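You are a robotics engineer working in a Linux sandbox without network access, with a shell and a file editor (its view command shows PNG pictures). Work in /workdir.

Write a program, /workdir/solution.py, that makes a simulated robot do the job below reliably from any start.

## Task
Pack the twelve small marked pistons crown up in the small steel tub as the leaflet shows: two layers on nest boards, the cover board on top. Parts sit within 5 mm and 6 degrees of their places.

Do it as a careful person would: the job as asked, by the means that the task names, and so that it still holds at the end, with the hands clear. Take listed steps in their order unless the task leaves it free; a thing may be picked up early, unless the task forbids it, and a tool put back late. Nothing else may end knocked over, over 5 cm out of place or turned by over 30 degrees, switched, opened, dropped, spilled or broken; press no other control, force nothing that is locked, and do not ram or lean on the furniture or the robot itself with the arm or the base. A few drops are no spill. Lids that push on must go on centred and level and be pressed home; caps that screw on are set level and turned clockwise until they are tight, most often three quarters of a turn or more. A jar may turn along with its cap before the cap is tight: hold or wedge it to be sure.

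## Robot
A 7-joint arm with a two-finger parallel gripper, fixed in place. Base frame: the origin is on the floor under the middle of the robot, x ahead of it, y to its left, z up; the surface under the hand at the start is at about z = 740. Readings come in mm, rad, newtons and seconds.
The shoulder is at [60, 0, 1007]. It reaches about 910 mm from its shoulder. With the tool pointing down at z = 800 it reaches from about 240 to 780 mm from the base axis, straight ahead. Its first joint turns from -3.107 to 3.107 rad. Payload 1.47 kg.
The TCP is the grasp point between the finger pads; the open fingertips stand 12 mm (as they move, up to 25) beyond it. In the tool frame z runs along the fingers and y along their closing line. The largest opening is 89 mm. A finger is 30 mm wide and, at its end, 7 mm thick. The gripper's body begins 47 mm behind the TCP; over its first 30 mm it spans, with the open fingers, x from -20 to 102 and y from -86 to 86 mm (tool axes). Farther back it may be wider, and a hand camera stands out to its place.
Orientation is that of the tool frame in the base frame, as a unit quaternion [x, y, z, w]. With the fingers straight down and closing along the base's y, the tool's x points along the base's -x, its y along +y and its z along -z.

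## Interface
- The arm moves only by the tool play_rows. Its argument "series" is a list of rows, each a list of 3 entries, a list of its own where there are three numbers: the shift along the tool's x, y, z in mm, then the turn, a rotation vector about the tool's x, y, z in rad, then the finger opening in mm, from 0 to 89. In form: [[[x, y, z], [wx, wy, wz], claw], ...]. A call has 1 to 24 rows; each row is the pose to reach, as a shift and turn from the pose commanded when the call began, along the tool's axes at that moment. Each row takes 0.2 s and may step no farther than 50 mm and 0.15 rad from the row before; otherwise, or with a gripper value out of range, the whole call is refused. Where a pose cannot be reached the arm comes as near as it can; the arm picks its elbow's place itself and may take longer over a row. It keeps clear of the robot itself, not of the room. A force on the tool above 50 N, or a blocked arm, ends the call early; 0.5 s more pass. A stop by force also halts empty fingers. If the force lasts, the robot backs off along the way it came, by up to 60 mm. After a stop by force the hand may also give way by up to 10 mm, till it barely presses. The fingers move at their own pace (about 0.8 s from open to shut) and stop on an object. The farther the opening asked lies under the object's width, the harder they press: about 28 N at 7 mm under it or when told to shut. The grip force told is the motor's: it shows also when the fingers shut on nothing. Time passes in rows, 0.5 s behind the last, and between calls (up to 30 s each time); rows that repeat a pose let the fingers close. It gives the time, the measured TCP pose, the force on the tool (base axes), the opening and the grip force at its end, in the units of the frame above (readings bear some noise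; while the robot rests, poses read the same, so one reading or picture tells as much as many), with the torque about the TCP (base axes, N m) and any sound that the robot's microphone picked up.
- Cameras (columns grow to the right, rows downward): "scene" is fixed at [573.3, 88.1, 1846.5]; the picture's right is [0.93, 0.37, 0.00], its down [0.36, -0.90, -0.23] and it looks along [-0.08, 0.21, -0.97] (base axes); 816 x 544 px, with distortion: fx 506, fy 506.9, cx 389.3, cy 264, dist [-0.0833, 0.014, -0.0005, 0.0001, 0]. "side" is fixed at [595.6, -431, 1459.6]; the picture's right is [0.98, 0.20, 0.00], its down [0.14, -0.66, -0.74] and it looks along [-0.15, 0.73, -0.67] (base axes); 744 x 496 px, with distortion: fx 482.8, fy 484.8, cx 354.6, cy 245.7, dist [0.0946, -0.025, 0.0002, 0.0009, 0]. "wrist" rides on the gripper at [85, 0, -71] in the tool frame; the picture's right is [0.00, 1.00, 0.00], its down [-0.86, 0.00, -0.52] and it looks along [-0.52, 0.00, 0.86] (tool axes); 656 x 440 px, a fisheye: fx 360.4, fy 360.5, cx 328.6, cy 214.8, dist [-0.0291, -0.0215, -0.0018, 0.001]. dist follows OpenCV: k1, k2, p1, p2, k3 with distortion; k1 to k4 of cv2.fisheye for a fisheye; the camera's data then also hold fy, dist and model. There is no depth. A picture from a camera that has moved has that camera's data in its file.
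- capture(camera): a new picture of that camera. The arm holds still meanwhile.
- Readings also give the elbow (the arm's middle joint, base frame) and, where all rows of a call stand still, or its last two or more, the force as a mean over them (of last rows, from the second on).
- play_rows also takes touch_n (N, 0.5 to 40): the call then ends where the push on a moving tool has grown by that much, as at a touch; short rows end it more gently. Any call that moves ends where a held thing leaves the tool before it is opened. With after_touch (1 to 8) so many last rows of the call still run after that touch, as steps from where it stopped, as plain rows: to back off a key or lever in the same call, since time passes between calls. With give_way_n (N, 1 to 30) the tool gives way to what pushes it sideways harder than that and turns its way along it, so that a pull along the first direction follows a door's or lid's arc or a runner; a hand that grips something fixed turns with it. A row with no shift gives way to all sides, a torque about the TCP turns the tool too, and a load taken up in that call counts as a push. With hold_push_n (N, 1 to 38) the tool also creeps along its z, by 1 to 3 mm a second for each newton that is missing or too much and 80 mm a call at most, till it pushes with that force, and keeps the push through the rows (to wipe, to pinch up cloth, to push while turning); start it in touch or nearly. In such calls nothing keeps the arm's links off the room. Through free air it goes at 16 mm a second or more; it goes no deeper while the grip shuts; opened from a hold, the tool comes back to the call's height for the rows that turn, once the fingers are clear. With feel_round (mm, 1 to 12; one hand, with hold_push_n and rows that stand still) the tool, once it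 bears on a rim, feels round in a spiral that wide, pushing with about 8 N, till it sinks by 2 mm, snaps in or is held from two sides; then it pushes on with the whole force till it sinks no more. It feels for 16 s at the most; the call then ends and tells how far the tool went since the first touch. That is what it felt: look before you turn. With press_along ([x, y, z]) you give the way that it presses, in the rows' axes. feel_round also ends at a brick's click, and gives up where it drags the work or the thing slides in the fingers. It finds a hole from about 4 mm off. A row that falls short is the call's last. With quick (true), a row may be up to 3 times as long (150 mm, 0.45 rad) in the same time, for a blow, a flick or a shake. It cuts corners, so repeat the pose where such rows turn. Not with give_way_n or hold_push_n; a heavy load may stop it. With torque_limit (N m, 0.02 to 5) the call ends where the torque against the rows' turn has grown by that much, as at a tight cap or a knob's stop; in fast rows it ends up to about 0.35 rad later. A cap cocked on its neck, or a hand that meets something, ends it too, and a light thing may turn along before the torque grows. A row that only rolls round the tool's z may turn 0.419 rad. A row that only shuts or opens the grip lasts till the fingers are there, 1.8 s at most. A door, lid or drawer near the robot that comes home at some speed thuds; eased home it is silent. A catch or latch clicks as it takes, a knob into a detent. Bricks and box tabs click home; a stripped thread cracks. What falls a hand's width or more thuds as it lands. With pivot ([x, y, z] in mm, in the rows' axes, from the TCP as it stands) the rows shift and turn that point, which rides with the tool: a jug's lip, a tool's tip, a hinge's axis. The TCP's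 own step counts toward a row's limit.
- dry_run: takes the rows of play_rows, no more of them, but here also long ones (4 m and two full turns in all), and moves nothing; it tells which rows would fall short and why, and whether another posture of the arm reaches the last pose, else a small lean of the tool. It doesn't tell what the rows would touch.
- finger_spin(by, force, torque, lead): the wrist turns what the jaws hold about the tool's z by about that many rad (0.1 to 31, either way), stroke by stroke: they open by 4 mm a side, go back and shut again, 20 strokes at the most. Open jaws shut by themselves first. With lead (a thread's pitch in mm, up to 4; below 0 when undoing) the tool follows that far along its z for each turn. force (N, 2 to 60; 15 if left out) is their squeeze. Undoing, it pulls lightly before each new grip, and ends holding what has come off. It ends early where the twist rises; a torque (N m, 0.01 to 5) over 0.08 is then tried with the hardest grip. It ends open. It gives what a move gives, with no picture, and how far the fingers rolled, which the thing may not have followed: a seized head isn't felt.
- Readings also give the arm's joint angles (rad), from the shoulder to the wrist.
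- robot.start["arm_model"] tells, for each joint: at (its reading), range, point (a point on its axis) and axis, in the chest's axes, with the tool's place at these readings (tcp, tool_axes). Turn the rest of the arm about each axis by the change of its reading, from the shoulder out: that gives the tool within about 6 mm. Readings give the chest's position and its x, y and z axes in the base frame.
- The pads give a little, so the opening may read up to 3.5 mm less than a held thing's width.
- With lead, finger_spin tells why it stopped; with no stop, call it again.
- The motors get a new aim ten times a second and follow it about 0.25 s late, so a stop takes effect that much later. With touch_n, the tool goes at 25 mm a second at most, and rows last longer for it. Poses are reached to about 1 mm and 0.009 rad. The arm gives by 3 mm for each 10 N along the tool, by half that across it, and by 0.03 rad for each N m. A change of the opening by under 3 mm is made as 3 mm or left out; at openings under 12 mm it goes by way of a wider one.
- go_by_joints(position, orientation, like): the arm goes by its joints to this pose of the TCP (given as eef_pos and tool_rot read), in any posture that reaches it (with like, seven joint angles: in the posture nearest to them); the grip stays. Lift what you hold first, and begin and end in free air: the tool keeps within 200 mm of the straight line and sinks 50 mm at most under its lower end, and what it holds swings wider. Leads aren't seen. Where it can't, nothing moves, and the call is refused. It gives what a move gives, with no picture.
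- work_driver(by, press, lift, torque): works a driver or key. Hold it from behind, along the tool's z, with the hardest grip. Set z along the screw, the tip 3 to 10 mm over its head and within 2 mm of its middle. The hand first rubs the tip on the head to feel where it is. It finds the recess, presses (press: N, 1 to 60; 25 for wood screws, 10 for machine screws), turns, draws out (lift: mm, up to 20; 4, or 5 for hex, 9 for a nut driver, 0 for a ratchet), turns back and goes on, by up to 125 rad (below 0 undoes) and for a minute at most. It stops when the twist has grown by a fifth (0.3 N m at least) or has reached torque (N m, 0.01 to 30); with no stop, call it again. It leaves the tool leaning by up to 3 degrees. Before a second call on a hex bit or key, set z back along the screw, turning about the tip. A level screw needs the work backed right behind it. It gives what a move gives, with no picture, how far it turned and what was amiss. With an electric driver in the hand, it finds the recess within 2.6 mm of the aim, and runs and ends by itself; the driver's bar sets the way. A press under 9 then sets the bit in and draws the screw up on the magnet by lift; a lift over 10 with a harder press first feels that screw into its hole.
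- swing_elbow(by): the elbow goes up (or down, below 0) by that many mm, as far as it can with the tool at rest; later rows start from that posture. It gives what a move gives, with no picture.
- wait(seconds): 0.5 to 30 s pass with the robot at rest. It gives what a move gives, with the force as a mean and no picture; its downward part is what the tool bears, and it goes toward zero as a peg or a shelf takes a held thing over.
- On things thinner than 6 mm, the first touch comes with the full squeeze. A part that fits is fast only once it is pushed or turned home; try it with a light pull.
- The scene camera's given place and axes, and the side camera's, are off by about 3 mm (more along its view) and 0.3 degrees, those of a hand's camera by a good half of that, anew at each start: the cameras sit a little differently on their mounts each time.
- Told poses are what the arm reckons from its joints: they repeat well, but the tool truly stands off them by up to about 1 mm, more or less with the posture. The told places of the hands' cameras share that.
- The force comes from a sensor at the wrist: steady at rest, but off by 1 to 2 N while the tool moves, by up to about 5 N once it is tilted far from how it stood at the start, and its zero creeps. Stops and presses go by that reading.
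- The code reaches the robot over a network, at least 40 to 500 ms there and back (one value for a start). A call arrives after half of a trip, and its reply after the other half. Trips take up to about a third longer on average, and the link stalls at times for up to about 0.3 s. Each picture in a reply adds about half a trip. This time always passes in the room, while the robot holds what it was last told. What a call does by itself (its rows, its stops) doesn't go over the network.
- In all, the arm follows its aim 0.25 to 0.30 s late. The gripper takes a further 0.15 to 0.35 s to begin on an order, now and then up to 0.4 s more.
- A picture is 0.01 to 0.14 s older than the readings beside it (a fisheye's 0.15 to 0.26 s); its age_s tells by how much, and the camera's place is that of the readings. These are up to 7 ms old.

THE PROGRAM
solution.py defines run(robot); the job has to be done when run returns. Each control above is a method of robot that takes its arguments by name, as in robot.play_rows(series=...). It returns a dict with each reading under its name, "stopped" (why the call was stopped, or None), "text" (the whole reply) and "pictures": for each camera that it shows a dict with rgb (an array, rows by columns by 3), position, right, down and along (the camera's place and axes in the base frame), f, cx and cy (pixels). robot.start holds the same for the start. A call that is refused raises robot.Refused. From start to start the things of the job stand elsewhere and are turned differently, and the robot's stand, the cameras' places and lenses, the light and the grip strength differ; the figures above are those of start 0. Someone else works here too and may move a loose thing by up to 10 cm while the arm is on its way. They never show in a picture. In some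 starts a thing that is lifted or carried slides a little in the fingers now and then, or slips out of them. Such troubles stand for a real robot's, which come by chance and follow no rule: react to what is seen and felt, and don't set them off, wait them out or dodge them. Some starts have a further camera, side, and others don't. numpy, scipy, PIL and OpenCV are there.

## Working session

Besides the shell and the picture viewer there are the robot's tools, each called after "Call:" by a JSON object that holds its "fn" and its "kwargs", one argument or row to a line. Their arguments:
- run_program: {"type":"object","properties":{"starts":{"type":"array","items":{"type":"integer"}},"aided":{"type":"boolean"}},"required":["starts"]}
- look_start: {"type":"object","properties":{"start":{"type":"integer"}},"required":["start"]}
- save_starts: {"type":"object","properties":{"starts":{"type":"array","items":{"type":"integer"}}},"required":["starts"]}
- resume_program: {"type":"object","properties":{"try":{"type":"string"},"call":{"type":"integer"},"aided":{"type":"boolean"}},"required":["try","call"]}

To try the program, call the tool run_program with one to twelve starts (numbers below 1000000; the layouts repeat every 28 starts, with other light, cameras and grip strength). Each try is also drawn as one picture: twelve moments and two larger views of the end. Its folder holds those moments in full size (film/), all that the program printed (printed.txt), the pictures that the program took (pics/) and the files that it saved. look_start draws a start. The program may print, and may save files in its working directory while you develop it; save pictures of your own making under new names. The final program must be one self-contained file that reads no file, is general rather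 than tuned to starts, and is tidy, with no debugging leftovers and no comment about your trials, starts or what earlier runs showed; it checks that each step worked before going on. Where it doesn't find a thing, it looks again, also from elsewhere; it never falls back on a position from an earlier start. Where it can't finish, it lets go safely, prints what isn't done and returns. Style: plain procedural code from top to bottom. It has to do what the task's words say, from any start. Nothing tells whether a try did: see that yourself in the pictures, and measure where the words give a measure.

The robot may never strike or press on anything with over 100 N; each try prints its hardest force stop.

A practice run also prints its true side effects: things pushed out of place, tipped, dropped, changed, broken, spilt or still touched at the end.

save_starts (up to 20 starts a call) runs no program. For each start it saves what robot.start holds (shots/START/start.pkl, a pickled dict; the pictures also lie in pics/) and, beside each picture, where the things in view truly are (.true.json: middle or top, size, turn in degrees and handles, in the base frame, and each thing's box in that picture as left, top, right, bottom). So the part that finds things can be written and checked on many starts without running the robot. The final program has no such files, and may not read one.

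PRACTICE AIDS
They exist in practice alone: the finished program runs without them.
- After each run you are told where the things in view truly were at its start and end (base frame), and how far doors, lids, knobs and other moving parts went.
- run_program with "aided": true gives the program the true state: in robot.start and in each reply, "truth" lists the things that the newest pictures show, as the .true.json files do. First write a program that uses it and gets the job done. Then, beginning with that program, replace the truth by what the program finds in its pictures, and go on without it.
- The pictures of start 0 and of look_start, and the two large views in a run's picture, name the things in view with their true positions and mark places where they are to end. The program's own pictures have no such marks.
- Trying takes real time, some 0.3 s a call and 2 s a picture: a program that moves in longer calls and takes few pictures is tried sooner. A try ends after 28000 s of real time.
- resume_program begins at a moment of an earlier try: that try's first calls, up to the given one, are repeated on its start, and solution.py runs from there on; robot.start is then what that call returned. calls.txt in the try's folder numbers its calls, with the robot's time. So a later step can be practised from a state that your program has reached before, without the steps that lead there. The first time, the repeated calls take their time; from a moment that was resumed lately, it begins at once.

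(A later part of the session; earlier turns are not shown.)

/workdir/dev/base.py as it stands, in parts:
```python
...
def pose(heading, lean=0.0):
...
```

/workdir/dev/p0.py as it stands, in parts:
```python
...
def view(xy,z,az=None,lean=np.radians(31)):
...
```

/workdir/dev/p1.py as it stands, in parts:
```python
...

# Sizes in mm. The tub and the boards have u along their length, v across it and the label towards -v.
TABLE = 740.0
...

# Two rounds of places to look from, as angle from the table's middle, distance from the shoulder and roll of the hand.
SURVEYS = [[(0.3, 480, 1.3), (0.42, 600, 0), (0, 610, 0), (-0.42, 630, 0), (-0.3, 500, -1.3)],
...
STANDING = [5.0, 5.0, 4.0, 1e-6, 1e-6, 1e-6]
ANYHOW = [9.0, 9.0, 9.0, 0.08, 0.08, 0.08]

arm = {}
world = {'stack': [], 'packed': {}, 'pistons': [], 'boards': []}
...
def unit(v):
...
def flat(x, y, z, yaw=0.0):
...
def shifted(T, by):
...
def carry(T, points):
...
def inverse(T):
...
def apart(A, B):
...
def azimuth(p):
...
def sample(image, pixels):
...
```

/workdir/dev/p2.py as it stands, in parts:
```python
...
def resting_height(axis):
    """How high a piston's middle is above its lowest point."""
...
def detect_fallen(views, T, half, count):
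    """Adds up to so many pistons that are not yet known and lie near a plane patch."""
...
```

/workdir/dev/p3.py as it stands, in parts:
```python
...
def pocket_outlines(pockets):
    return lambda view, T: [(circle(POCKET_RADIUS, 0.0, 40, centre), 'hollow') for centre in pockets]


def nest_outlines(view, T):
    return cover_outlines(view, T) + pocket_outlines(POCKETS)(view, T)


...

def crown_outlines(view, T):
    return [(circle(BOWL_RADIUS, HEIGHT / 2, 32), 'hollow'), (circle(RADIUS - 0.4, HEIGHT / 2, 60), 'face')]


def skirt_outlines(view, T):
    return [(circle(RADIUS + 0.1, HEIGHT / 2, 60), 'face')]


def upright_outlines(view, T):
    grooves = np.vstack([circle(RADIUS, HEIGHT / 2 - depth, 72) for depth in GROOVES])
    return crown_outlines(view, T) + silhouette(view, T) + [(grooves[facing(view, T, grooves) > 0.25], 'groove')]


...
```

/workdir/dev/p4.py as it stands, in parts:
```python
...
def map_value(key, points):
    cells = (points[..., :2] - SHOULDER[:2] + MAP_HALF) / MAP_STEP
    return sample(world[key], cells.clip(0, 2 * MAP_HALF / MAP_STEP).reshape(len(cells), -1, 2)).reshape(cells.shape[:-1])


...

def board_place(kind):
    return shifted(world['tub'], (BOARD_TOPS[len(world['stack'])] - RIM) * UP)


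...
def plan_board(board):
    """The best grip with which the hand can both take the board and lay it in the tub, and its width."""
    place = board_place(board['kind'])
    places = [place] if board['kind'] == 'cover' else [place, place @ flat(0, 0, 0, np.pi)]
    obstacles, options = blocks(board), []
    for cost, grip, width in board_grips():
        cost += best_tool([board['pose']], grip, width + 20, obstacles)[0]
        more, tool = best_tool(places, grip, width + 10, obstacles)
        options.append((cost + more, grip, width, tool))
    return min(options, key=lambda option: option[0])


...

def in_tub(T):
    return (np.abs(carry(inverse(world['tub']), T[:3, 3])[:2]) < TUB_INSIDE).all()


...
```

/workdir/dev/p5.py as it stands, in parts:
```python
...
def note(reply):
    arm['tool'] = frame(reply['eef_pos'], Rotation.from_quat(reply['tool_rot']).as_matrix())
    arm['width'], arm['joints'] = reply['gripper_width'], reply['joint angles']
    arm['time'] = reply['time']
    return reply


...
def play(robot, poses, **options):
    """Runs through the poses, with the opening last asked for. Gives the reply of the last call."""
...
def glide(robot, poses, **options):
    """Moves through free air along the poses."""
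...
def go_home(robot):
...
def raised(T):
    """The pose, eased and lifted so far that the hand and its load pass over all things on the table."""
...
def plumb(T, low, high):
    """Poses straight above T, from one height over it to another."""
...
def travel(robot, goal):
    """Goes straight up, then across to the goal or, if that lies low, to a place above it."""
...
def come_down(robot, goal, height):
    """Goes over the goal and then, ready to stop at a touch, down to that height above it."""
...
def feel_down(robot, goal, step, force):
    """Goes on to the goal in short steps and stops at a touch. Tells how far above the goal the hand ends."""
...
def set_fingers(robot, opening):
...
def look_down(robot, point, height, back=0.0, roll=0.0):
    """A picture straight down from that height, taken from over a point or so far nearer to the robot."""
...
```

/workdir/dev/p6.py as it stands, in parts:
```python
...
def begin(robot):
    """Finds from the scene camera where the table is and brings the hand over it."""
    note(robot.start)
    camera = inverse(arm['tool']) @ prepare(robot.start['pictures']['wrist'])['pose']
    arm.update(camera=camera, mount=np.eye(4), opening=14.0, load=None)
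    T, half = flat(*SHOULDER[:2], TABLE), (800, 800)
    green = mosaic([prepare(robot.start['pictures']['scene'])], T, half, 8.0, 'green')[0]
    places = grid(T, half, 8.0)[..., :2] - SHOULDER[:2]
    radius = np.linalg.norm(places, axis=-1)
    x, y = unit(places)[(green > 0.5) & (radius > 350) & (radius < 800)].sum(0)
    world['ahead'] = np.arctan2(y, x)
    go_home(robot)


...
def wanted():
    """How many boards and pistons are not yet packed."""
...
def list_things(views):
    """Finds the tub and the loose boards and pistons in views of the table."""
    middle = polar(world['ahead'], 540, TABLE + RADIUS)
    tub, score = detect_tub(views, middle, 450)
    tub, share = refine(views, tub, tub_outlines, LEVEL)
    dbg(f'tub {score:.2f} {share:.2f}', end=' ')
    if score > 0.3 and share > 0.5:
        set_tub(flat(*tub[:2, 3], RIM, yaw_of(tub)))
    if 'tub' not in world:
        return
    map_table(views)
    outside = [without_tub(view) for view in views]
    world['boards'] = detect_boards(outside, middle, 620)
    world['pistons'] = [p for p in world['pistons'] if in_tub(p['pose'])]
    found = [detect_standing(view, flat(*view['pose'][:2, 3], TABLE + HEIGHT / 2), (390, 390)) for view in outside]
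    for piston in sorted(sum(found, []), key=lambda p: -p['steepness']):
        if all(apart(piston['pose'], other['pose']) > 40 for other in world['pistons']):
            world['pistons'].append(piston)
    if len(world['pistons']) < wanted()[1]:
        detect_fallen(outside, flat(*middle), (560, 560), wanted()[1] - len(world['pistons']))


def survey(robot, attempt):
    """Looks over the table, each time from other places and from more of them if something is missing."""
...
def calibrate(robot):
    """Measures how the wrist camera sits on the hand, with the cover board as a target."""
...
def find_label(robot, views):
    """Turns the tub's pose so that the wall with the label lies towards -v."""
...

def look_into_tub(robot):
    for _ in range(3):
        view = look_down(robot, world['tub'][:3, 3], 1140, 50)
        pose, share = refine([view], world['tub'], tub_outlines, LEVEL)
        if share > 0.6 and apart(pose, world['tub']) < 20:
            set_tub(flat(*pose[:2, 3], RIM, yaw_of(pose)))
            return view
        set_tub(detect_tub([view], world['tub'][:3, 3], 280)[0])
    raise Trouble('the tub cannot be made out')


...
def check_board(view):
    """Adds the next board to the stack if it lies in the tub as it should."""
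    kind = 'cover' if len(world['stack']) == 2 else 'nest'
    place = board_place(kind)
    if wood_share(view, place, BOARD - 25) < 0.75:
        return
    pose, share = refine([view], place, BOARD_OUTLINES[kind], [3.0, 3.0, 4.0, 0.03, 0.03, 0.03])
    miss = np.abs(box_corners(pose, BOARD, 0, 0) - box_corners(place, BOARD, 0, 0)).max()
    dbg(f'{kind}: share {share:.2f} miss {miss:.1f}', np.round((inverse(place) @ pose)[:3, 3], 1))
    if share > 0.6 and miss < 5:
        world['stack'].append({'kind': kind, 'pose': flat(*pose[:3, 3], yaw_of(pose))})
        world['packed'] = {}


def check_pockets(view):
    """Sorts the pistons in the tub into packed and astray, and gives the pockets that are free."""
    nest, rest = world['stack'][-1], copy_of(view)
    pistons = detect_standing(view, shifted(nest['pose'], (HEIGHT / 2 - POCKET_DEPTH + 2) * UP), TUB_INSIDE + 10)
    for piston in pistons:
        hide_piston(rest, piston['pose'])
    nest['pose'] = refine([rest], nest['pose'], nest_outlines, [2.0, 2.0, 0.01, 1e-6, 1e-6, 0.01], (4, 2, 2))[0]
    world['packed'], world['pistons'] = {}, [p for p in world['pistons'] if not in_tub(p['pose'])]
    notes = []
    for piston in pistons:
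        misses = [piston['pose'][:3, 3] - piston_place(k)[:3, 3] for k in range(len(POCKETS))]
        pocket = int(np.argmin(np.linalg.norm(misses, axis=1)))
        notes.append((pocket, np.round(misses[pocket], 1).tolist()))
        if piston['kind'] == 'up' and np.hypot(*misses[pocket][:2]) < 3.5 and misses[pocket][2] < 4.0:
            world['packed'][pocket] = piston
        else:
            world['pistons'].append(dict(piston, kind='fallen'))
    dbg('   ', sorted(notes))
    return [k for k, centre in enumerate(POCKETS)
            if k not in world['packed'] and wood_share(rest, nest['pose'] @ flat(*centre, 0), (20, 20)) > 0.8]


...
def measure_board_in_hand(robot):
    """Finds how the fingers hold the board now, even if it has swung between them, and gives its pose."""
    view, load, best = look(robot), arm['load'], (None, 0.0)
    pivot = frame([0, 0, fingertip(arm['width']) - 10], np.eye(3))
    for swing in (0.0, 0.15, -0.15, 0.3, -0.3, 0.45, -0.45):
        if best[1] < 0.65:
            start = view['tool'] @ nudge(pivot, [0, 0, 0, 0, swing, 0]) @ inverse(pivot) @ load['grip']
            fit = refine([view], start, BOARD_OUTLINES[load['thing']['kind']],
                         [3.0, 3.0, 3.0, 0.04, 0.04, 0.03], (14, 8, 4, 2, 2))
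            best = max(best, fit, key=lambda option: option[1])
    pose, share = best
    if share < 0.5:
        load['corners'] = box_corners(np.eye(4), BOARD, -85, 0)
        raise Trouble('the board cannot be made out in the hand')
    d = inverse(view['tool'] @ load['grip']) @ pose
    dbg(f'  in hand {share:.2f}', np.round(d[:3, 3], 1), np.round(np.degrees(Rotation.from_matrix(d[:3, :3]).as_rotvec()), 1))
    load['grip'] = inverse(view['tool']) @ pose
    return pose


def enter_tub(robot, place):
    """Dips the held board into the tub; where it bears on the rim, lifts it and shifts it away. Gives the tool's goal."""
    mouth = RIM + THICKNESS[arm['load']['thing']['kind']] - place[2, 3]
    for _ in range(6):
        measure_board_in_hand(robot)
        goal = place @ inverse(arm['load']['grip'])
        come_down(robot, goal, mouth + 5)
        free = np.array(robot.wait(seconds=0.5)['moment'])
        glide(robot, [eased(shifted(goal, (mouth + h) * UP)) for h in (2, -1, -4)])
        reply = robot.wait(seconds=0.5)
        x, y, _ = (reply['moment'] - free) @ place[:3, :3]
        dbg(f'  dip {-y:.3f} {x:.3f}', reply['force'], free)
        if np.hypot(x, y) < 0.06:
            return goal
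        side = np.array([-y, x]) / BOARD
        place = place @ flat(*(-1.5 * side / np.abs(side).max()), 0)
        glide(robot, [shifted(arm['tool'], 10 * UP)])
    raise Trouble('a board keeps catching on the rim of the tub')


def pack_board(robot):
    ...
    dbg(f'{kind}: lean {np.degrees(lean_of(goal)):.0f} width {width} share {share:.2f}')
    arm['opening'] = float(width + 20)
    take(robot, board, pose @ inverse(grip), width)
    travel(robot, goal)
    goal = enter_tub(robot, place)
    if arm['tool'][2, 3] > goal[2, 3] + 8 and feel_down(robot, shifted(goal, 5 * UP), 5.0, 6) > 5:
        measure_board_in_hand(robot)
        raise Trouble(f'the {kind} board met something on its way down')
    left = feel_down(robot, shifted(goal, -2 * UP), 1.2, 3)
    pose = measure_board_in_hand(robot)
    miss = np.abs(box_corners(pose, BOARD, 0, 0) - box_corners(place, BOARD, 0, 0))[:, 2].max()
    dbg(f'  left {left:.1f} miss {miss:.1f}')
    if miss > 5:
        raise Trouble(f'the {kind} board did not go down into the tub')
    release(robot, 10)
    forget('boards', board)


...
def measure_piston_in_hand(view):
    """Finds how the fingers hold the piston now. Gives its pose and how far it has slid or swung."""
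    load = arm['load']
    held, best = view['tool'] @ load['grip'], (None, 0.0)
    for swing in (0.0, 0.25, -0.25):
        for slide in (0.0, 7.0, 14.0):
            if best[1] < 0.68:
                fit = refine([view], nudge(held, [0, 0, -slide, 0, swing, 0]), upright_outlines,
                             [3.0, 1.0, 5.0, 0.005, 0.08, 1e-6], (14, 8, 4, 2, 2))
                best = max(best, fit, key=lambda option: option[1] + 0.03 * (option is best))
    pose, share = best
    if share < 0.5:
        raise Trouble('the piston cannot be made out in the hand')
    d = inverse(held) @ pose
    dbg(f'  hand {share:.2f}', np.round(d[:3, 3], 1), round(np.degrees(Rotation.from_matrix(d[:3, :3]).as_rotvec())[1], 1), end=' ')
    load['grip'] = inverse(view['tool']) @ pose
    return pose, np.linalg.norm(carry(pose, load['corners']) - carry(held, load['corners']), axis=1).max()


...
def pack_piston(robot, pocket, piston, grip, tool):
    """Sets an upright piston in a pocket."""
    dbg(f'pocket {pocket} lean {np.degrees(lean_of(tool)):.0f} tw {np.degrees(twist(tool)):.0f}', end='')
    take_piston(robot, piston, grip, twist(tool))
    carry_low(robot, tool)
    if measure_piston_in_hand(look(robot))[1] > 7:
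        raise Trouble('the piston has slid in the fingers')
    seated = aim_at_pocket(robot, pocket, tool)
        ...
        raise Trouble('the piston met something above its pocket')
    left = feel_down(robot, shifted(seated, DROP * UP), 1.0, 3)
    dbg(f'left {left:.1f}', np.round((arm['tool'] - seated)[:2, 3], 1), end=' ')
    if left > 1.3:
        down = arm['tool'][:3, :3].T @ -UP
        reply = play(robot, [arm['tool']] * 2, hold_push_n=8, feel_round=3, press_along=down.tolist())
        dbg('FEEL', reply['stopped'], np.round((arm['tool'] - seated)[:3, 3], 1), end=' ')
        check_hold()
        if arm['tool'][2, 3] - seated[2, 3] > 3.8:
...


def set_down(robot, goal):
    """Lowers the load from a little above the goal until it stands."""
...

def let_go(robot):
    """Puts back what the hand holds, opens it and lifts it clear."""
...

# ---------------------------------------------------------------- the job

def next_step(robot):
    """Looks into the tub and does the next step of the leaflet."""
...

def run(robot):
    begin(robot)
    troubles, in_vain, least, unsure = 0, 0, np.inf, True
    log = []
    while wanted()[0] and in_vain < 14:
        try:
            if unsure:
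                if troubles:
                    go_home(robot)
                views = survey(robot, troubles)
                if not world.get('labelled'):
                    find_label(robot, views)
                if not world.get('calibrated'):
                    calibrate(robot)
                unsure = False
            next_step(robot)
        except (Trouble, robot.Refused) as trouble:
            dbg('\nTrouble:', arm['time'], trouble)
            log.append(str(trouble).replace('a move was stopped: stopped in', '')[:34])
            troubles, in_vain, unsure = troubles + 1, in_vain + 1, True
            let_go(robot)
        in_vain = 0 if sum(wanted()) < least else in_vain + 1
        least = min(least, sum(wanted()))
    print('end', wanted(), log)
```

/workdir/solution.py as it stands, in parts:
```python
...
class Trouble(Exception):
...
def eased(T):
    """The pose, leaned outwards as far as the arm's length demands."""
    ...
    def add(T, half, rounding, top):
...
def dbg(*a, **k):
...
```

```bash
cd /workdir && cp -r dev dev_bak_020 && python3 - <<'PY'
import re
def sub(f, a, b, n=1):
    s=open(f).read()
    assert s.count(a)==n, (f,a,s.count(a))
    open(f,'w').write(s.replace(a,b))
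p='dev/p6.py'
sub(p,"""        free = np.array(robot.wait(seconds=0.5)['moment'])
        glide(robot, [eased(shifted(goal, (mouth + h) * UP)) for h in (2, -1, -4)])
        reply = robot.wait(seconds=0.5)
        x, y, _ = (reply['moment'] - free) @ place[:3, :3]
        dbg(f'  dip {-y:.3f} {x:.3f}', reply['force'], free)
        if np.hypot(x, y) < 0.06:
            return goal
        side = np.array([-y, x]) / BOARD
        place = place @ flat(*(-1.5 * side / np.abs(side).max()), 0)
""","""        free = robot.wait(seconds=0.5)
        glide(robot, [eased(shifted(goal, (mouth + h) * UP)) for h in (2, -1, -4)])
        dipped = robot.wait(seconds=0.5)
        push = dipped['force'][2] - free['force'][2]
        x, y, _ = np.subtract(dipped['moment'], free['moment']) @ place[:3, :3]
        dbg(f'  dip {-y:.3f} {x:.3f} {push:.1f}')
        if push < 1.1 and np.hypot(x, y) < 0.1:
            return goal
        place = place @ flat(*(1.5 * unit(np.array([y, -x]) / BOARD)), 0)
""")
sub(p,"    d = inverse(view['tool'] @ load['grip']) @ pose\n","    d = inverse(view['tool'] @ load['grip']) @ pose  #D\n")
sub(p,"    d = inverse(held) @ pose\n","    d = inverse(held) @ pose  #D\n")
sub(p,"    notes = []\n","    notes = []  #D\n")
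sub(p,"        notes.append((pocket, np.round(misses[pocket], 1).tolist()))\n","        notes.append((pocket, np.round(misses[pocket], 1).tolist()))  #D\n")
sub(p,"    left = feel_down(robot, shifted(goal, -2 * UP), 1.2, 3)\n","    feel_down(robot, shifted(goal, -2 * UP), 1.2, 3)\n")
sub(p,"dbg(f'  left {left:.1f} miss {miss:.1f}')","dbg(f'  left {arm[\"tool\"][2, 3] - goal[2, 3]:.1f} miss {miss:.1f}')")
sub(p,"""    left = feel_down(robot, shifted(seated, DROP * UP), 1.0, 3)
    dbg(f'left {left:.1f}', np.round((arm['tool'] - seated)[:2, 3], 1), end=' ')
    if left > 1.3:
        down = arm['tool'][:3, :3].T @ -UP
        reply = play(robot, [arm['tool']] * 2, hold_push_n=8, feel_round=3, press_along=down.tolist())
        dbg('FEEL', reply['stopped'], np.round((arm['tool'] - seated)[:3, 3], 1), end=' ')
""","""    if feel_down(robot, shifted(seated, DROP * UP), 1.0, 3) > 1.3:
        dbg('left', np.round((arm['tool'] - seated)[:3, 3], 1), end=' ')
        down = arm['tool'][:3, :3].T @ -UP
        play(robot, [arm['tool']] * 2, hold_push_n=8, feel_round=3, press_along=down.tolist())
        dbg('FEEL', np.round((arm['tool'] - seated)[:3, 3], 1), end=' ')
""")
sub(p,"""    world['ahead'] = np.arctan2(y, x)
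    go_home(robot)
""","""    world['ahead'] = np.arctan2(y, x)
""")
sub(p,'"""Finds from the scene camera where the table is and brings the hand over it."""','"""Takes the first readings and finds from the scene camera in which direction the table is."""')
s=open(p).read()
i=s.index("def let_go(robot):"); j=s.index("# ---------------------------------------------------------------- the job")
s=s[:i]+'''def put_back(robot):
    """Sets what the hand still holds down where it last rested."""
    load = arm['load']
    if load and arm['width'] > load['width'] - 3:
        goal = load['rest'] @ inverse(load['grip'])
        if apart(arm['tool'] @ load['grip'], load['rest']) > 15:
            travel(robot, goal)
            come_down(robot, goal, 50)
        set_down(robot, goal)


def lift_clear(robot):
    """Opens the hand and lifts it straight up."""
    arm['load'] = None
    set_fingers(robot, min(arm['width'] + 7, 89))
    rise = max(raised(arm['tool'])[2, 3], 960.0) - arm['tool'][2, 3]
    glide(robot, plumb(arm['tool'], min(rise, 30), rise))


def let_go(robot):
    for step in (put_back, lift_clear):
        try:
            step(robot)
        except (Trouble, robot.Refused) as trouble:
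            print(f'While letting go: {trouble}')


'''+s[j:]
i=s.index("def run(robot):")
s=s[:i]+'''def run(robot):
    begin(robot)
    troubles, in_vain, least, unsure = 0, 0, np.inf, True
    while wanted()[0] and in_vain < PATIENCE:
        try:
            if unsure:
                take_stock(robot, troubles)
                unsure = False
            next_step(robot)
        except (Trouble, robot.Refused) as trouble:
            dbg('\\nTrouble:', arm['time'], trouble)
            print(f'Looking again: {trouble}')
            troubles, in_vain, unsure = troubles + 1, in_vain + 1, True
            let_go(robot)
        in_vain = 0 if sum(wanted()) < least else in_vain + 1
        least = min(least, sum(wanted()))
    boards, pistons = wanted()
    if boards:
        print(f'Not done: {boards} of the 3 boards and {pistons} of the 12 pistons are not packed.')
    else:
        print('All twelve pistons are packed and the cover board is on.')
'''
s=s.replace('''def look_into_tub(robot):
''','''def take_stock(robot, attempt):
    """Finds all things anew; the first time also the label of the tub and the mount of the camera."""
    go_home(robot)
    views = survey(robot, attempt)
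    if not world.get('labelled'):
        find_label(robot, views)
    if not world.get('calibrated'):
        calibrate(robot)


def look_into_tub(robot):
    """A picture of the tub from above; corrects the tub's pose by it."""
''')
open(p,'w').write(s)
sub('dev/p5.py',"    arm['time'] = reply['time']\n","    arm['time'] = reply['time']  #D\n")

p='dev/p1.py'
s=open(p).read()
i=s.index("# Sizes in mm."); j=s.index("# Two rounds of places")
s=s[:i]+'''# The things, in mm. The tub and the boards have u along their length, v across it and the label towards -v.
UP = np.array([0.0, 0.0, 1.0])
TABLE = 740.0
RIM = TABLE + 108.0
TUB_INSIDE = np.array([126.0, 86.0])
TUB_OUTSIDE = np.array([134.5, 94.5])
BOARD = np.array([123.5, 83.5])
BOARD_TOPS = TABLE + np.array([16.0, 65.0, 106.0])
THICKNESS = {'nest': 12.0, 'cover': 4.0}
TAB = np.array([15.0, 3.0, 24.0])
LABEL = np.array([66.0, -38.0])
POCKETS = np.array([[u, v] for u in (-81.0, 81.0, 0.0) for v in (40.5, -40.5)])
POCKET_RADIUS = 27.1
POCKET_DEPTH = 9.0
RADIUS = 26.0
HEIGHT = 46.0
BOWL_RADIUS = 13.7
GROOVES = (6.3, 11.3, 15.8)

# The robot and how it works.
SHOULDER = np.array([60.0, 0.0, 1007.0])
CAMERA = np.array([85.0, 0.0, -71.0])
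SPAN = 641.0  # greatest distance from shoulder to wrist
CEILING = RIM + 30.0  # above this height the hand and its load pass over all things
HOVER = 16.0  # height of a piston that is carried low
PICK = 69.0  # opening of the fingers to take a piston
RELEASE = 57.0  # opening of the fingers to leave a piston in the tub
DROP = 3.0  # height above a pocket's floor at which they open
DRAW = 55.0  # how far a board that is out of reach is drawn nearer
TURN_FROM = np.radians(-35.0)  # lean of the hand at the beginning of a quarter turn
PATIENCE = 14  # steps without progress before giving up
MAP_HALF, MAP_STEP = 1000.0, 8.0  # extent and cell size of the map of the table

'''+s[j:]
open(p,'w').write(s)
PY
cat > fin.sh <<'EOF'
cd /workdir; python3 - <<'PY'
import glob
s='\n\n'.join(open(f).read() for f in sorted(glob.glob('dev/p[1-6].py')))
open('solution.py','w').write(''.join(l for l in s.splitlines(True) if not l.strip().startswith('dbg(') and not l.rstrip().endswith('#D')))
PY
python3 -c "import solution" && python3 -m pyflakes solution.py 2>/dev/null; wc -l solution.py
EOF
sh fin.sh; grep -n 'dbg' solution.py; awk 'length>120{print FILENAME": "FNR": "length}' solution.py; python3 -m pyflakes --version
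```

```text
1633 solution.py
solution.py: 375: 121
solution.py: 691: 127
solution.py: 699: 122
solution.py: 718: 121
solution.py: 813: 125
solution.py: 996: 123
solution.py: 1270: 128
solution.py: 1340: 122
solution.py: 1426: 121
python3.13: No module named pyflakes
```

```bash
cd /workdir && for n in 375 691 699 718 813 996 1270 1340 1426; do sed -n ${n}p solution.py; done; cat > dev/lint.py <<'EOF'
import ast,sys,builtins,collections
src=open('solution.py').read(); t=ast.parse(src)
top=set()
for n in t.body:
    if isinstance(n,(ast.FunctionDef,ast.ClassDef)): top.add(n.name)
    elif isinstance(n,ast.Assign):
        for x in ast.walk(n):
            if isinstance(x,ast.Name) and isinstance(x.ctx,ast.Store): top.add(x.id)
    elif isinstance(n,(ast.Import,ast.ImportFrom)):
        for a in n.names: top.add(a.asname or a.name)
loads=collections.Counter(x.id for x in ast.walk(t) if isinstance(x,ast.Name) and isinstance(x.ctx,ast.Load))
print('unused top',[n for n in top if not loads[n] and n!='run'])
for f in t.body:
    if isinstance(f,ast.FunctionDef):
        st={x.id for x in ast.walk(f) if isinstance(x,ast.Name) and isinstance(x.ctx,ast.Store)}|{a.arg for x in ast.walk(f) if isinstance(x,ast.arguments) for a in x.args}|{x.name for x in ast.walk(f) if isinstance(x,(ast.FunctionDef,ast.ExceptHandler)) and x is not f and x.name}
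        ld={x.id for x in ast.walk(f) if isinstance(x,ast.Name) and isinstance(x.ctx,ast.Load)}
        u=st-ld-{'_'}; 
        if u: print(f.name,'unused',u)
        m=ld-st-top-set(dir(builtins))
        if m: print(f.name,'UNDEFINED',m)
        sh=(st&top)
        if sh: print(f.name,'shadows',sh)
EOF
python3 dev/lint.py
```

```text
    """Rays through a plane patch, weighted 1 where something unknown covers table or board and -1 where nothing does."""
            add(flat(*T[:3, 3], np.arctan2(T[1, 2], T[0, 2])), (length - 8, RADIUS - 8), 8, T[2, 3] + resting_height(T[:3, 2]))
    return sample(world[key], cells.clip(0, 2 * MAP_HALF / MAP_STEP).reshape(len(cells), -1, 2)).reshape(cells.shape[:-1])
    """Of the places for a thing held with this grip, the one with most room and a twist near the wish: cost and pose."""
    return in_tub(piston['pose']) or any((np.abs(carry(inverse(T), piston['pose'][:3, 3])[:2]) < BOARD).all() for T in nests)
        note(robot.go_by_joints(position=T[:3, 3].tolist(), orientation=Rotation.from_matrix(T[:3, :3]).as_quat().tolist(),
        detect_fallen(views, shifted(world['stack'][-1]['pose'], 35 * UP), TUB_INSIDE + 20, wanted()[1] - len(world['pistons']))
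    """Dips the held board into the tub; where it bears on the rim, lifts it and shifts it away. Gives the tool's goal."""
    """Grasps a fallen piston. Tells whether it lies level in the hand with its axis across the fingers' closing line."""
unused top ['ANYHOW']
unit shadows {'v'}
grid shadows {'v', 'u'}
patch UNDEFINED {'keys'}
detect_fallen shadows {'v'}
refine shadows {'v'}
pocket_outlines unused {'view', 'T'}
crown_outlines unused {'view', 'T'}
skirt_outlines unused {'view', 'T'}
fit_mount shadows {'v'}
gaps shadows {'v', 'u'}
board_place unused {'kind'}
plan_pull shadows {'v', 'u'}
play UNDEFINED {'options'}
glide UNDEFINED {'options'}
inspect_tub shadows {'u'}
```

```bash
cd /workdir && python3 - <<'PY'
def sub(f, a, b, n=1):
    s=open(f).read()
    assert s.count(a)==n, (f,a,s.count(a))
    open(f,'w').write(s.replace(a,b))
sub('dev/p1.py',"ANYHOW = [9.0, 9.0, 9.0, 0.08, 0.08, 0.08]\n","")
sub('dev/p2.py','"""Rays through a plane patch, weighted 1 where something unknown covers table or board and -1 where nothing does."""','"""Rays through a plane patch, weighted 1 where an unknown thing covers table or board and -1 where none does."""')
sub('dev/p4.py',"""            add(flat(*T[:3, 3], np.arctan2(T[1, 2], T[0, 2])), (length - 8, RADIUS - 8), 8, T[2, 3] + resting_height(T[:3, 2]))
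""","""            top = T[2, 3] + resting_height(T[:3, 2])
            add(flat(*T[:3, 3], np.arctan2(T[1, 2], T[0, 2])), (length - 8, RADIUS - 8), 8, top)
""")
sub('dev/p4.py',"""    cells = (points[..., :2] - SHOULDER[:2] + MAP_HALF) / MAP_STEP
    return sample(world[key], cells.clip(0, 2 * MAP_HALF / MAP_STEP).reshape(len(cells), -1, 2)).reshape(cells.shape[:-1])
""","""    cells = (points[..., :2] - SHOULDER[:2] + MAP_HALF).clip(0, 2 * MAP_HALF) / MAP_STEP
    return sample(world[key], cells.reshape(len(cells), -1, 2)).reshape(cells.shape[:-1])
""")
sub('dev/p4.py','"""Of the places for a thing held with this grip, the one with most room and a twist near the wish: cost and pose."""','"""Cost and pose of the tool at the place that leaves it most room, with a twist near the wish, for this grip."""')
sub('dev/p4.py',"""def in_tub(T):
    return (np.abs(carry(inverse(world['tub']), T[:3, 3])[:2]) < TUB_INSIDE).all()
""","""def lies_within(T, middle, half):
    return (np.abs(carry(inverse(middle), T[:3, 3])[:2]) < half).all()


def in_tub(T):
    return lies_within(T, world['tub'], TUB_INSIDE)
""")
sub('dev/p4.py',"any((np.abs(carry(inverse(T), piston['pose'][:3, 3])[:2]) < BOARD).all() for T in nests)","any(lies_within(piston['pose'], T, BOARD) for T in nests)")
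sub('dev/p5.py',"""    try:
        note(robot.go_by_joints(position=T[:3, 3].tolist(), orientation=Rotation.from_matrix(T[:3, :3]).as_quat().tolist(),
                                like=[azimuth(T[:3, 3]), 0.0, 0.0, 1.3, 0.0, 1.0, 0.0]))
""","""    orientation = Rotation.from_matrix(T[:3, :3]).as_quat().tolist()
    posture_like = [azimuth(T[:3, 3]), 0.0, 0.0, 1.3, 0.0, 1.0, 0.0]
    try:
        note(robot.go_by_joints(position=T[:3, 3].tolist(), orientation=orientation, like=posture_like))
""")
sub('dev/p6.py',"""    if len(world['pistons']) < wanted()[1]:
        views = [view] + [look_down(robot, carry(world['tub'], [u, 0, 0]), 1110, 50) for u in (80, -80)]
        detect_fallen(views, shifted(world['stack'][-1]['pose'], 35 * UP), TUB_INSIDE + 20, wanted()[1] - len(world['pistons']))
""","""    missing = wanted()[1] - len(world['pistons'])
    if missing > 0:
        views = [view] + [look_down(robot, carry(world['tub'], [u, 0, 0]), 1110, 50) for u in (80, -80)]
        detect_fallen(views, shifted(world['stack'][-1]['pose'], 35 * UP), TUB_INSIDE + 20, missing)
""")
sub('dev/p6.py','"""Dips the held board into the tub; where it bears on the rim, lifts it and shifts it away. Gives the tool\'s goal."""','"""Dips the held board into the tub, shifting it away from where it bears on the rim. Gives the tool\'s goal."""')
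sub('dev/p6.py','"""Grasps a fallen piston. Tells whether it lies level in the hand with its axis across the fingers\' closing line."""','"""Grasps a fallen piston. Tells whether it lies level in the hand, with its axis across the closing line."""')
sub('dev/p4.py',"def board_place(kind):","def board_place():")
sub('dev/p4.py',"board_place(board['kind'])","board_place()")
sub('dev/p6.py',"board_place(kind)","board_place()")
sub('dev/p3.py',"def crown_outlines(view, T):","def crown_outlines(*_):")
sub('dev/p3.py',"def skirt_outlines(view, T):","def skirt_outlines(*_):")
sub('dev/p3.py',"return lambda view, T: [","return lambda *_: [")
sub('dev/p3.py',"pocket_outlines(POCKETS)(view, T)","pocket_outlines(POCKETS)()")
sub('dev/p3.py',"return crown_outlines(view, T) + sil","return crown_outlines() + sil")
PY
grep -n board_place dev/*.py; sh fin.sh; python3 dev/lint.py | grep -v shadows; awk 'length>120{print FILENAME": "FNR": "length}' solution.py; sh mk.sh
```

```text
dev/p4.py:144:def board_place():
dev/p4.py:154:    place = board_place()
dev/p6.py:130:    place = board_place()
dev/pl.py:20:        world['stack'].append({'kind':'nest','pose':board_place('nest')}); world['packed']={}
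1639 solution.py
unused top []
patch UNDEFINED {'keys'}
play UNDEFINED {'options'}
glide UNDEFINED {'options'}
1742 solution.py
```

```bash
cd /workdir && sed -i "s/board_place('nest')/board_place()/" dev/pl.py
```

```text
(no output)
```

Call:
{"fn": "run_program", "kwargs": {
  "starts": [65,66,67,68,69,70,71,72,73,74,75,76]
}}

```text
start 65: the program ran to its end; ended at 890 s after 421 calls; force stops 0; side effects: none; picture: runs/021_start65/film.png
truly, at the start (base frame, mm): 
truly, at the end (base frame, mm): small steel tub middle [588.0, 453.0, 794.0], turned 135.0 degrees; nest board middle [588.0, 451.0, 762.0], turned 135.0 degrees; small marked piston middle [558.0, 539.0, 770.0], turned 130.0 degrees; small marked piston middle [617.0, 480.0, 770.0], turned -155.0 degrees; small marked piston middle [618.0, 363.0, 819.0], turned -65.0 degrees; small marked piston middle [561.0, 539.0, 819.0], turned 22.0 degrees; small marked piston middle [677.0, 422.0, 819.0], turned 145.0 degrees; small marked piston middle [503.0, 480.0, 819.0], turned -139.0 degrees; nest board middle [589.0, 451.0, 811.0], turned -45.0 degrees; small marked piston middle [500.0, 480.0, 770.0], turned 0.0 degrees; small marked piston middle [620.0, 479.0, 819.0], turned -34.0 degrees; small marked piston middle [616.0, 363.0, 770.0], turned -30.0 degrees; small marked piston middle [557.0, 422.0, 770.0], turned -153.0 degrees; small marked piston middle [561.0, 423.0, 819.0], turned -100.0 degrees; small marked piston middle [674.0, 420.0, 770.0], turned 156.0 degrees; cover board middle [588.0, 451.0, 856.0], turned 136.0 degrees
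Looking again: the fingers shut to 39.5 mm instead of 52.0 mm
All twelve pistons are packed and the cover board is on.

start 66: the program ran to its end; ended at 1009 s after 420 calls; force stops 0; side effects: none; picture: runs/021_start66/film.png
truly, at the start (base frame, mm): 
truly, at the end (base frame, mm): small steel tub middle [539.0, 472.0, 794.0], turned -45.0 degrees; nest board middle [539.0, 472.0, 762.0], turned 135.0 degrees; small marked piston middle [452.0, 502.0, 770.0], turned -7.0 degrees; small marked piston middle [625.0, 443.0, 770.0], turned 5.0 degrees; small marked piston middle [567.0, 500.0, 770.0], turned 49.0 degrees; small marked piston middle [568.0, 501.0, 819.0], turned 56.0 degrees; small marked piston middle [511.0, 444.0, 770.0], turned 85.0 degrees; small marked piston middle [625.0, 443.0, 819.0], turned -150.0 degrees; nest board middle [538.0, 473.0, 811.0], turned 135.0 degrees; small marked piston middle [510.0, 558.0, 770.0], turned -140.0 degrees; small marked piston middle [510.0, 443.0, 819.0], turned -55.0 degrees; small marked piston middle [509.0, 559.0, 819.0], turned 84.0 degrees; small marked piston middle [451.0, 501.0, 819.0], turned -127.0 degrees; small marked piston middle [568.0, 385.0, 819.0], turned -170.0 degrees; small marked piston middle [567.0, 385.0, 770.0], turned 4.0 degrees; cover board middle [539.0, 473.0, 856.0], turned -45.0 degrees
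Looking again: a move was stopped: stopped in row 6: the held thing left the tool; the commanded pose is now the measured one
All twelve pistons are packed and the cover board is on.

start 67: the program ran to its end; ended at 873 s after 395 calls; force stops 0; side effects: none; picture: runs/021_start67/film.png
truly, at the start (base frame, mm): 
truly, at the end (base frame, mm): small steel tub middle [596.0, 439.0, 794.0], turned -46.0 degrees; nest board middle [594.0, 439.0, 762.0], turned 134.0 degrees; small marked piston middle [509.0, 470.0, 770.0], turned -74.0 degrees; small marked piston middle [622.0, 469.0, 770.0], turned -58.0 degrees; small marked piston middle [564.0, 412.0, 770.0], turned 23.0 degrees; small marked piston middle [622.0, 354.0, 819.0], turned 7.0 degrees; small marked piston middle [508.0, 473.0, 819.0], turned 70.0 degrees; small marked piston middle [682.0, 409.0, 819.0], turned -170.0 degrees; nest board middle [595.0, 441.0, 811.0], turned 133.0 degrees; small marked piston middle [622.0, 352.0, 770.0], turned 133.0 degrees; small marked piston middle [564.0, 413.0, 819.0], turned -24.0 degrees; small marked piston middle [566.0, 527.0, 770.0], turned 138.0 degrees; small marked piston middle [568.0, 528.0, 819.0], turned 19.0 degrees; small marked piston middle [624.0, 470.0, 819.0], turned -39.0 degrees; small marked piston middle [680.0, 410.0, 770.0], turned 131.0 degrees; cover board middle [597.0, 439.0, 856.0], turned -46.0 degrees
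All twelve pistons are packed and the cover board is on.

start 68: the program ran to its end; ended at 1128 s after 428 calls; force stops 0; side effects: none; picture: runs/021_start68/film.png
truly, at the start (base frame, mm): 
truly, at the end (base frame, mm): small steel tub middle [632.0, -250.0, 794.0], turned -92.0 degrees; nest board middle [632.0, -251.0, 762.0], turned 88.0 degrees; small marked piston middle [673.0, -254.0, 770.0], turned -61.0 degrees; small marked piston middle [590.0, -251.0, 770.0], turned -31.0 degrees; small marked piston middle [678.0, -169.0, 819.0], turned -25.0 degrees; small marked piston middle [589.0, -329.0, 819.0], turned -117.0 degrees; small marked piston middle [596.0, -163.0, 819.0], turned -25.0 degrees; small marked piston middle [671.0, -333.0, 819.0], turned 171.0 degrees; nest board middle [634.0, -248.0, 811.0], turned 88.0 degrees; small marked piston middle [669.0, -335.0, 770.0], turned 34.0 degrees; small marked piston middle [592.0, -245.0, 819.0], turned -112.0 degrees; small marked piston middle [675.0, -169.0, 770.0], turned 141.0 degrees; small marked piston middle [588.0, -331.0, 770.0], turned 21.0 degrees; small marked piston middle [675.0, -251.0, 819.0], turned -143.0 degrees; small marked piston middle [594.0, -167.0, 770.0], turned -22.0 degrees; cover board middle [632.0, -249.0, 856.0], turned -92.0 degrees
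Looking again: the piston did not go into its pocket
All twelve pistons are packed and the cover board is on.

start 69: the program ran to its end; ended at 987 s after 442 calls; force stops 0; side effects: none; picture: runs/021_start69/film.png
truly, at the start (base frame, mm): 
truly, at the end (base frame, mm): small steel tub middle [646.0, 357.0, 794.0], turned -45.0 degrees; nest board middle [645.0, 357.0, 762.0], turned 135.0 degrees; small marked piston middle [673.0, 271.0, 770.0], turned -59.0 degrees; small marked piston middle [614.0, 329.0, 770.0], turned -26.0 degrees; small marked piston middle [617.0, 446.0, 819.0], turned 20.0 degrees; small marked piston middle [673.0, 270.0, 819.0], turned -67.0 degrees; small marked piston middle [558.0, 389.0, 819.0], turned 142.0 degrees; small marked piston middle [730.0, 329.0, 819.0], turned -172.0 degrees; nest board middle [645.0, 359.0, 811.0], turned -46.0 degrees; small marked piston middle [730.0, 328.0, 770.0], turned 0.0 degrees; small marked piston middle [616.0, 330.0, 819.0], turned -51.0 degrees; small marked piston middle [616.0, 444.0, 770.0], turned -174.0 degrees; small marked piston middle [673.0, 386.0, 770.0], turned 82.0 degrees; small marked piston middle [674.0, 387.0, 819.0], turned -171.0 degrees; small marked piston middle [559.0, 387.0, 770.0], turned -35.0 degrees; cover board middle [647.0, 355.0, 856.0], turned -45.0 degrees
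Looking again: the piston has slid in the fingers
While letting go: a move was stopped: stopped in row 4: the held thing left the tool; the commanded pose is now the measured one
All twelve pistons are packed and the cover board is on.

start 70: the program ran to its end; ended at 890 s after 419 calls; force stops 0; side effects: none; picture: runs/021_start70/film.png
truly, at the start (base frame, mm): small steel tub middle [637.0, 407.0, 794.0], turned -46.0 degrees; nest board middle [443.0, 658.0, 758.0], turned -11.0 degrees; small marked piston middle [257.0, 562.0, 763.0], turned -42.0 degrees; small marked piston middle [318.0, 502.0, 763.0], turned -34.0 degrees; small marked piston middle [389.0, 433.0, 763.0], turned 78.0 degrees; small marked piston middle [194.0, 488.0, 763.0], turned 93.0 degrees; small marked piston middle [221.0, 402.0, 763.0], turned 139.0 degrees; small marked piston middle [308.0, 367.0, 763.0], turned -160.0 degrees; nest board middle [847.0, 264.0, 758.0], turned 43.0 degrees; small marked piston middle [686.0, 180.0, 763.0], turned 37.0 degrees; small marked piston middle [738.0, 80.0, 763.0], turned 102.0 degrees; small marked piston middle [854.0, 64.0, 763.0], turned 124.0 degrees; small marked piston middle [610.0, 96.0, 763.0], turned 57.0 degrees; small marked piston middle [650.0, -8.0, 763.0], turned -133.0 degrees; small marked piston middle [779.0, -5.0, 763.0], turned 109.0 degrees; cover board middle [460.0, 248.0, 754.0], turned -46.0 degrees
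truly, at the end (base frame, mm): small steel tub middle [627.0, 400.0, 794.0], turned -46.0 degrees; nest board middle [627.0, 401.0, 762.0], turned -47.0 degrees; small marked piston middle [653.0, 312.0, 770.0], turned -89.0 degrees; small marked piston middle [656.0, 429.0, 770.0], turned -65.0 degrees; small marked piston middle [599.0, 488.0, 819.0], turned 47.0 degrees; small marked piston middle [653.0, 312.0, 819.0], turned 3.0 degrees; small marked piston middle [541.0, 431.0, 819.0], turned 92.0 degrees; small marked piston middle [712.0, 368.0, 819.0], turned -172.0 degrees; nest board middle [626.0, 399.0, 811.0], turned -47.0 degrees; small marked piston middle [712.0, 368.0, 770.0], turned -11.0 degrees; small marked piston middle [596.0, 372.0, 819.0], turned -69.0 degrees; small marked piston middle [601.0, 489.0, 770.0], turned -117.0 degrees; small marked piston middle [598.0, 374.0, 770.0], turned 85.0 degrees; small marked piston middle [655.0, 427.0, 819.0], turned -146.0 degrees; small marked piston middle [543.0, 432.0, 770.0], turned -147.0 degrees; cover board middle [627.0, 399.0, 856.0], turned -47.0 degrees
Looking again: the fingers shut to 0.0 mm instead of 6.0 mm
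All twelve pistons are packed and the cover board is on.

start 71: the program ran to its end; ended at 1128 s after 470 calls; force stops 0; side effects: none; picture: runs/021_start71/film.png
truly, at the start (base frame, mm): 
truly, at the end (base frame, mm): small steel tub middle [686.0, 254.0, 794.0], turned -24.0 degrees; nest board middle [687.0, 256.0, 762.0], turned 156.0 degrees; small marked piston middle [704.0, 295.0, 770.0], turned -78.0 degrees; small marked piston middle [630.0, 325.0, 819.0], turned -53.0 degrees; small marked piston middle [669.0, 219.0, 770.0], turned -177.0 degrees; small marked piston middle [747.0, 186.0, 819.0], turned -17.0 degrees; small marked piston middle [597.0, 251.0, 819.0], turned 70.0 degrees; small marked piston middle [780.0, 260.0, 819.0], turned -161.0 degrees; nest board middle [687.0, 255.0, 811.0], turned 156.0 degrees; small marked piston middle [778.0, 261.0, 770.0], turned 46.0 degrees; small marked piston middle [670.0, 219.0, 819.0], turned -61.0 degrees; small marked piston middle [628.0, 326.0, 770.0], turned 17.0 degrees; small marked piston middle [746.0, 187.0, 770.0], turned -46.0 degrees; small marked piston middle [704.0, 294.0, 819.0], turned -152.0 degrees; small marked piston middle [595.0, 253.0, 770.0], turned 151.0 degrees; cover board middle [687.0, 255.0, 856.0], turned -24.0 degrees
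Looking again: a move was stopped: stopped in row 3: the held thing left the tool; the commanded pose is now the measured one
Looking again: the fingers shut to 40.3 mm instead of 52.0 mm
Looking again: a move was stopped: stopped in row 5: the held thing left the tool; the commanded pose is now the measured one
All twelve pistons are packed and the cover board is on.

start 72: the program ran to its end; ended at 844 s after 398 calls; force stops 0; side effects: none; picture: runs/021_start72/film.png
truly, at the start (base frame, mm): 
truly, at the end (base frame, mm): small steel tub middle [550.0, 505.0, 794.0], turned 151.0 degrees; nest board middle [550.0, 506.0, 811.0], turned -29.0 degrees; small marked piston middle [642.0, 503.0, 770.0], turned -141.0 degrees; small marked piston middle [459.0, 509.0, 770.0], turned -9.0 degrees; small marked piston middle [571.0, 543.0, 770.0], turned 36.0 degrees; small marked piston middle [531.0, 472.0, 819.0], turned 38.0 degrees; small marked piston middle [602.0, 431.0, 819.0], turned -52.0 degrees; small marked piston middle [459.0, 511.0, 819.0], turned -118.0 degrees; nest board middle [551.0, 506.0, 762.0], turned -29.0 degrees; small marked piston middle [530.0, 471.0, 770.0], turned 149.0 degrees; small marked piston middle [571.0, 543.0, 819.0], turned -93.0 degrees; small marked piston middle [601.0, 429.0, 770.0], turned -88.0 degrees; small marked piston middle [642.0, 501.0, 819.0], turned -43.0 degrees; small marked piston middle [499.0, 582.0, 819.0], turned -90.0 degrees; small marked piston middle [498.0, 582.0, 770.0], turned 87.0 degrees; cover board middle [548.0, 506.0, 856.0], turned 150.0 degrees
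All twelve pistons are packed and the cover board is on.

start 73: the program ran to its end; ended at 1119 s after 474 calls; force stops 0; side effects: none; picture: runs/021_start73/film.png
truly, at the start (base frame, mm): 
truly, at the end (base frame, mm): small steel tub middle [601.0, 286.0, 794.0], turned -48.0 degrees; nest board middle [600.0, 288.0, 762.0], turned 131.0 degrees; small marked piston middle [685.0, 255.0, 770.0], turned -29.0 degrees; small marked piston middle [570.0, 261.0, 770.0], turned -32.0 degrees; small marked piston middle [630.0, 316.0, 770.0], turned 33.0 degrees; small marked piston middle [687.0, 254.0, 819.0], turned -58.0 degrees; small marked piston middle [578.0, 377.0, 819.0], turned 140.0 degrees; small marked piston middle [516.0, 323.0, 819.0], turned -120.0 degrees; nest board middle [600.0, 287.0, 811.0], turned -49.0 degrees; small marked piston middle [624.0, 200.0, 819.0], turned -50.0 degrees; small marked piston middle [570.0, 259.0, 819.0], turned -41.0 degrees; small marked piston middle [576.0, 377.0, 770.0], turned 152.0 degrees; small marked piston middle [624.0, 200.0, 770.0], turned -116.0 degrees; small marked piston middle [630.0, 313.0, 819.0], turned -41.0 degrees; small marked piston middle [516.0, 322.0, 770.0], turned -89.0 degrees; cover board middle [600.0, 286.0, 856.0], turned -49.0 degrees
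Looking again: the fingers met something on their way down
All twelve pistons are packed and the cover board is on.

start 74: the program ran to its end; ended at 1084 s after 516 calls; force stops 0; side effects: none; picture: runs/021_start74/film.png
truly, at the start (base frame, mm): 
truly, at the end (base frame, mm): small steel tub middle [500.0, 501.0, 794.0], turned -49.0 degrees; nest board middle [499.0, 499.0, 762.0], turned -49.0 degrees; small marked piston middle [474.0, 587.0, 770.0], turned -102.0 degrees; small marked piston middle [583.0, 464.0, 770.0], turned -89.0 degrees; small marked piston middle [476.0, 589.0, 819.0], turned 65.0 degrees; small marked piston middle [469.0, 474.0, 819.0], turned 40.0 degrees; small marked piston middle [414.0, 536.0, 819.0], turned 108.0 degrees; small marked piston middle [584.0, 467.0, 819.0], turned -45.0 degrees; nest board middle [500.0, 502.0, 811.0], turned 132.0 degrees; small marked piston middle [414.0, 532.0, 770.0], turned 132.0 degrees; small marked piston middle [530.0, 529.0, 819.0], turned 77.0 degrees; small marked piston middle [523.0, 409.0, 770.0], turned 160.0 degrees; small marked piston middle [467.0, 472.0, 770.0], turned -75.0 degrees; small marked piston middle [523.0, 413.0, 819.0], turned -78.0 degrees; small marked piston middle [531.0, 527.0, 770.0], turned 124.0 degrees; cover board middle [501.0, 502.0, 856.0], turned -48.0 degrees
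Looking again: a move was stopped: stopped in row 7: the held thing left the tool; the commanded pose is now the measured one
Looking again: the piston did not go into its pocket
Looking again: a piston is not where it was
Looking again: a move was stopped: stopped in row 6: the held thing left the tool; the commanded pose is now the measured one
Looking again: the piston has slid in the fingers
While letting go: a move was stopped: stopped in row 4: the held thing left the tool; the commanded pose is now the measured one
All twelve pistons are packed and the cover board is on.

start 75: the program ran to its end; ended at 912 s after 404 calls; force stops 0; side effects: none; picture: runs/021_start75/film.png
truly, at the start (base frame, mm): small steel tub middle [510.0, 392.0, 794.0], turned -49.0 degrees; nest board middle [302.0, 608.0, 758.0], turned -59.0 degrees; small marked piston middle [99.0, 580.0, 763.0], turned -42.0 degrees; small marked piston middle [154.0, 502.0, 763.0], turned 6.0 degrees; small marked piston middle [249.0, 422.0, 763.0], turned 60.0 degrees; small marked piston middle [47.0, 520.0, 763.0], turned 94.0 degrees; small marked piston middle [97.0, 418.0, 763.0], turned 135.0 degrees; small marked piston middle [175.0, 360.0, 763.0], turned -162.0 degrees; nest board middle [821.0, 291.0, 758.0], turned -136.0 degrees; small marked piston middle [470.0, 117.0, 763.0], turned 46.0 degrees; small marked piston middle [582.0, 72.0, 763.0], turned 78.0 degrees; small marked piston middle [663.0, 1.0, 763.0], turned 154.0 degrees; small marked piston middle [432.0, 56.0, 763.0], turned 131.0 degrees; small marked piston middle [527.0, 11.0, 763.0], turned -134.0 degrees; small marked piston middle [567.0, -58.0, 763.0], turned 60.0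 degrees; cover board middle [332.0, 247.0, 754.0], turned -43.0 degrees
truly, at the end (base frame, mm): small steel tub middle [510.0, 392.0, 794.0], turned -49.0 degrees; nest board middle [513.0, 392.0, 762.0], turned -49.0 degrees; small marked piston middle [429.0, 428.0, 770.0], turned -76.0 degrees; small marked piston middle [536.0, 302.0, 770.0], turned -43.0 degrees; small marked piston middle [545.0, 418.0, 770.0], turned 41.0 degrees; small marked piston middle [544.0, 420.0, 819.0], turned 25.0 degrees; small marked piston middle [490.0, 482.0, 819.0], turned 99.0 degrees; small marked piston middle [596.0, 358.0, 819.0], turned -86.0 degrees; nest board middle [513.0, 392.0, 811.0], turned -49.0 degrees; small marked piston middle [482.0, 365.0, 770.0], turned 61.0 degrees; small marked piston middle [482.0, 364.0, 819.0], turned -101.0 degrees; small marked piston middle [493.0, 480.0, 770.0], turned -165.0 degrees; small marked piston middle [429.0, 427.0, 819.0], turned 169.0 degrees; small marked piston middle [534.0, 304.0, 819.0], turned -165.0 degrees; small marked piston middle [597.0, 357.0, 770.0], turned 100.0 degrees; cover board middle [510.0, 393.0, 856.0], turned -49.0 degrees
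All twelve pistons are packed and the cover board is on.

start 76: the program ran to its end; ended at 1138 s after 537 calls; force stops 0; side effects: none; picture: runs/021_start76/film.png
truly, at the start (base frame, mm): small steel tub middle [506.0, 357.0, 794.0], turned -45.0 degrees; nest board middle [355.0, 616.0, 758.0], turned -45.0 degrees; small marked piston middle [123.0, 550.0, 763.0], turned 146.0 degrees; small marked piston middle [196.0, 492.0, 763.0], turned 95.0 degrees; small marked piston middle [276.0, 419.0, 763.0], turned 33.0 degrees; small marked piston middle [64.0, 465.0, 763.0], turned 91.0 degrees; small marked piston middle [109.0, 383.0, 763.0], turned 143.0 degrees; small marked piston middle [187.0, 342.0, 763.0], turned 170.0 degrees; nest board middle [734.0, 170.0, 758.0], turned -46.0 degrees; small marked piston middle [505.0, 99.0, 763.0], turned 36.0 degrees; small marked piston middle [599.0, 54.0, 763.0], turned 75.0 degrees; small marked piston middle [666.0, -35.0, 763.0], turned 141.0 degrees; small marked piston middle [437.0, 32.0, 763.0], turned 61.0 degrees; small marked piston middle [526.0, -21.0, 763.0], turned -137.0 degrees; small marked piston middle [606.0, -89.0, 763.0], turned -130.0 degrees; cover board middle [356.0, 206.0, 754.0], turned -47.0 degrees
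truly, at the end (base frame, mm): small steel tub middle [506.0, 357.0, 794.0], turned -45.0 degrees; nest board middle [505.0, 356.0, 811.0], turned 135.0 degrees; small marked piston middle [419.0, 386.0, 770.0], turned 109.0 degrees; small marked piston middle [592.0, 326.0, 819.0], turned 150.0 degrees; small marked piston middle [532.0, 269.0, 770.0], turned -130.0 degrees; small marked piston middle [534.0, 268.0, 819.0], turned 87.0 degrees; small marked piston middle [475.0, 327.0, 770.0], turned 98.0 degrees; small marked piston middle [418.0, 383.0, 819.0], turned 0.0 degrees; nest board middle [504.0, 357.0, 762.0], turned -45.0 degrees; small marked piston middle [534.0, 384.0, 770.0], turned 66.0 degrees; small marked piston middle [477.0, 326.0, 819.0], turned -38.0 degrees; small marked piston middle [476.0, 444.0, 770.0], turned -174.0 degrees; small marked piston middle [475.0, 443.0, 819.0], turned 100.0 degrees; small marked piston middle [535.0, 384.0, 819.0], turned -91.0 degrees; small marked piston middle [591.0, 327.0, 770.0], turned -85.0 degrees; cover board middle [506.0, 357.0, 856.0], turned -45.0 degrees
Looking again: a move was stopped: stopped in row 5: the held thing left the tool; the commanded pose is now the measured one
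Looking again: the fingers shut to 40.2 mm instead of 52.0 mm
Looking again: a move was stopped: stopped in row 8: the held thing left the tool; the commanded pose is now the measured one
All twelve pistons are packed and the cover board is on.
```

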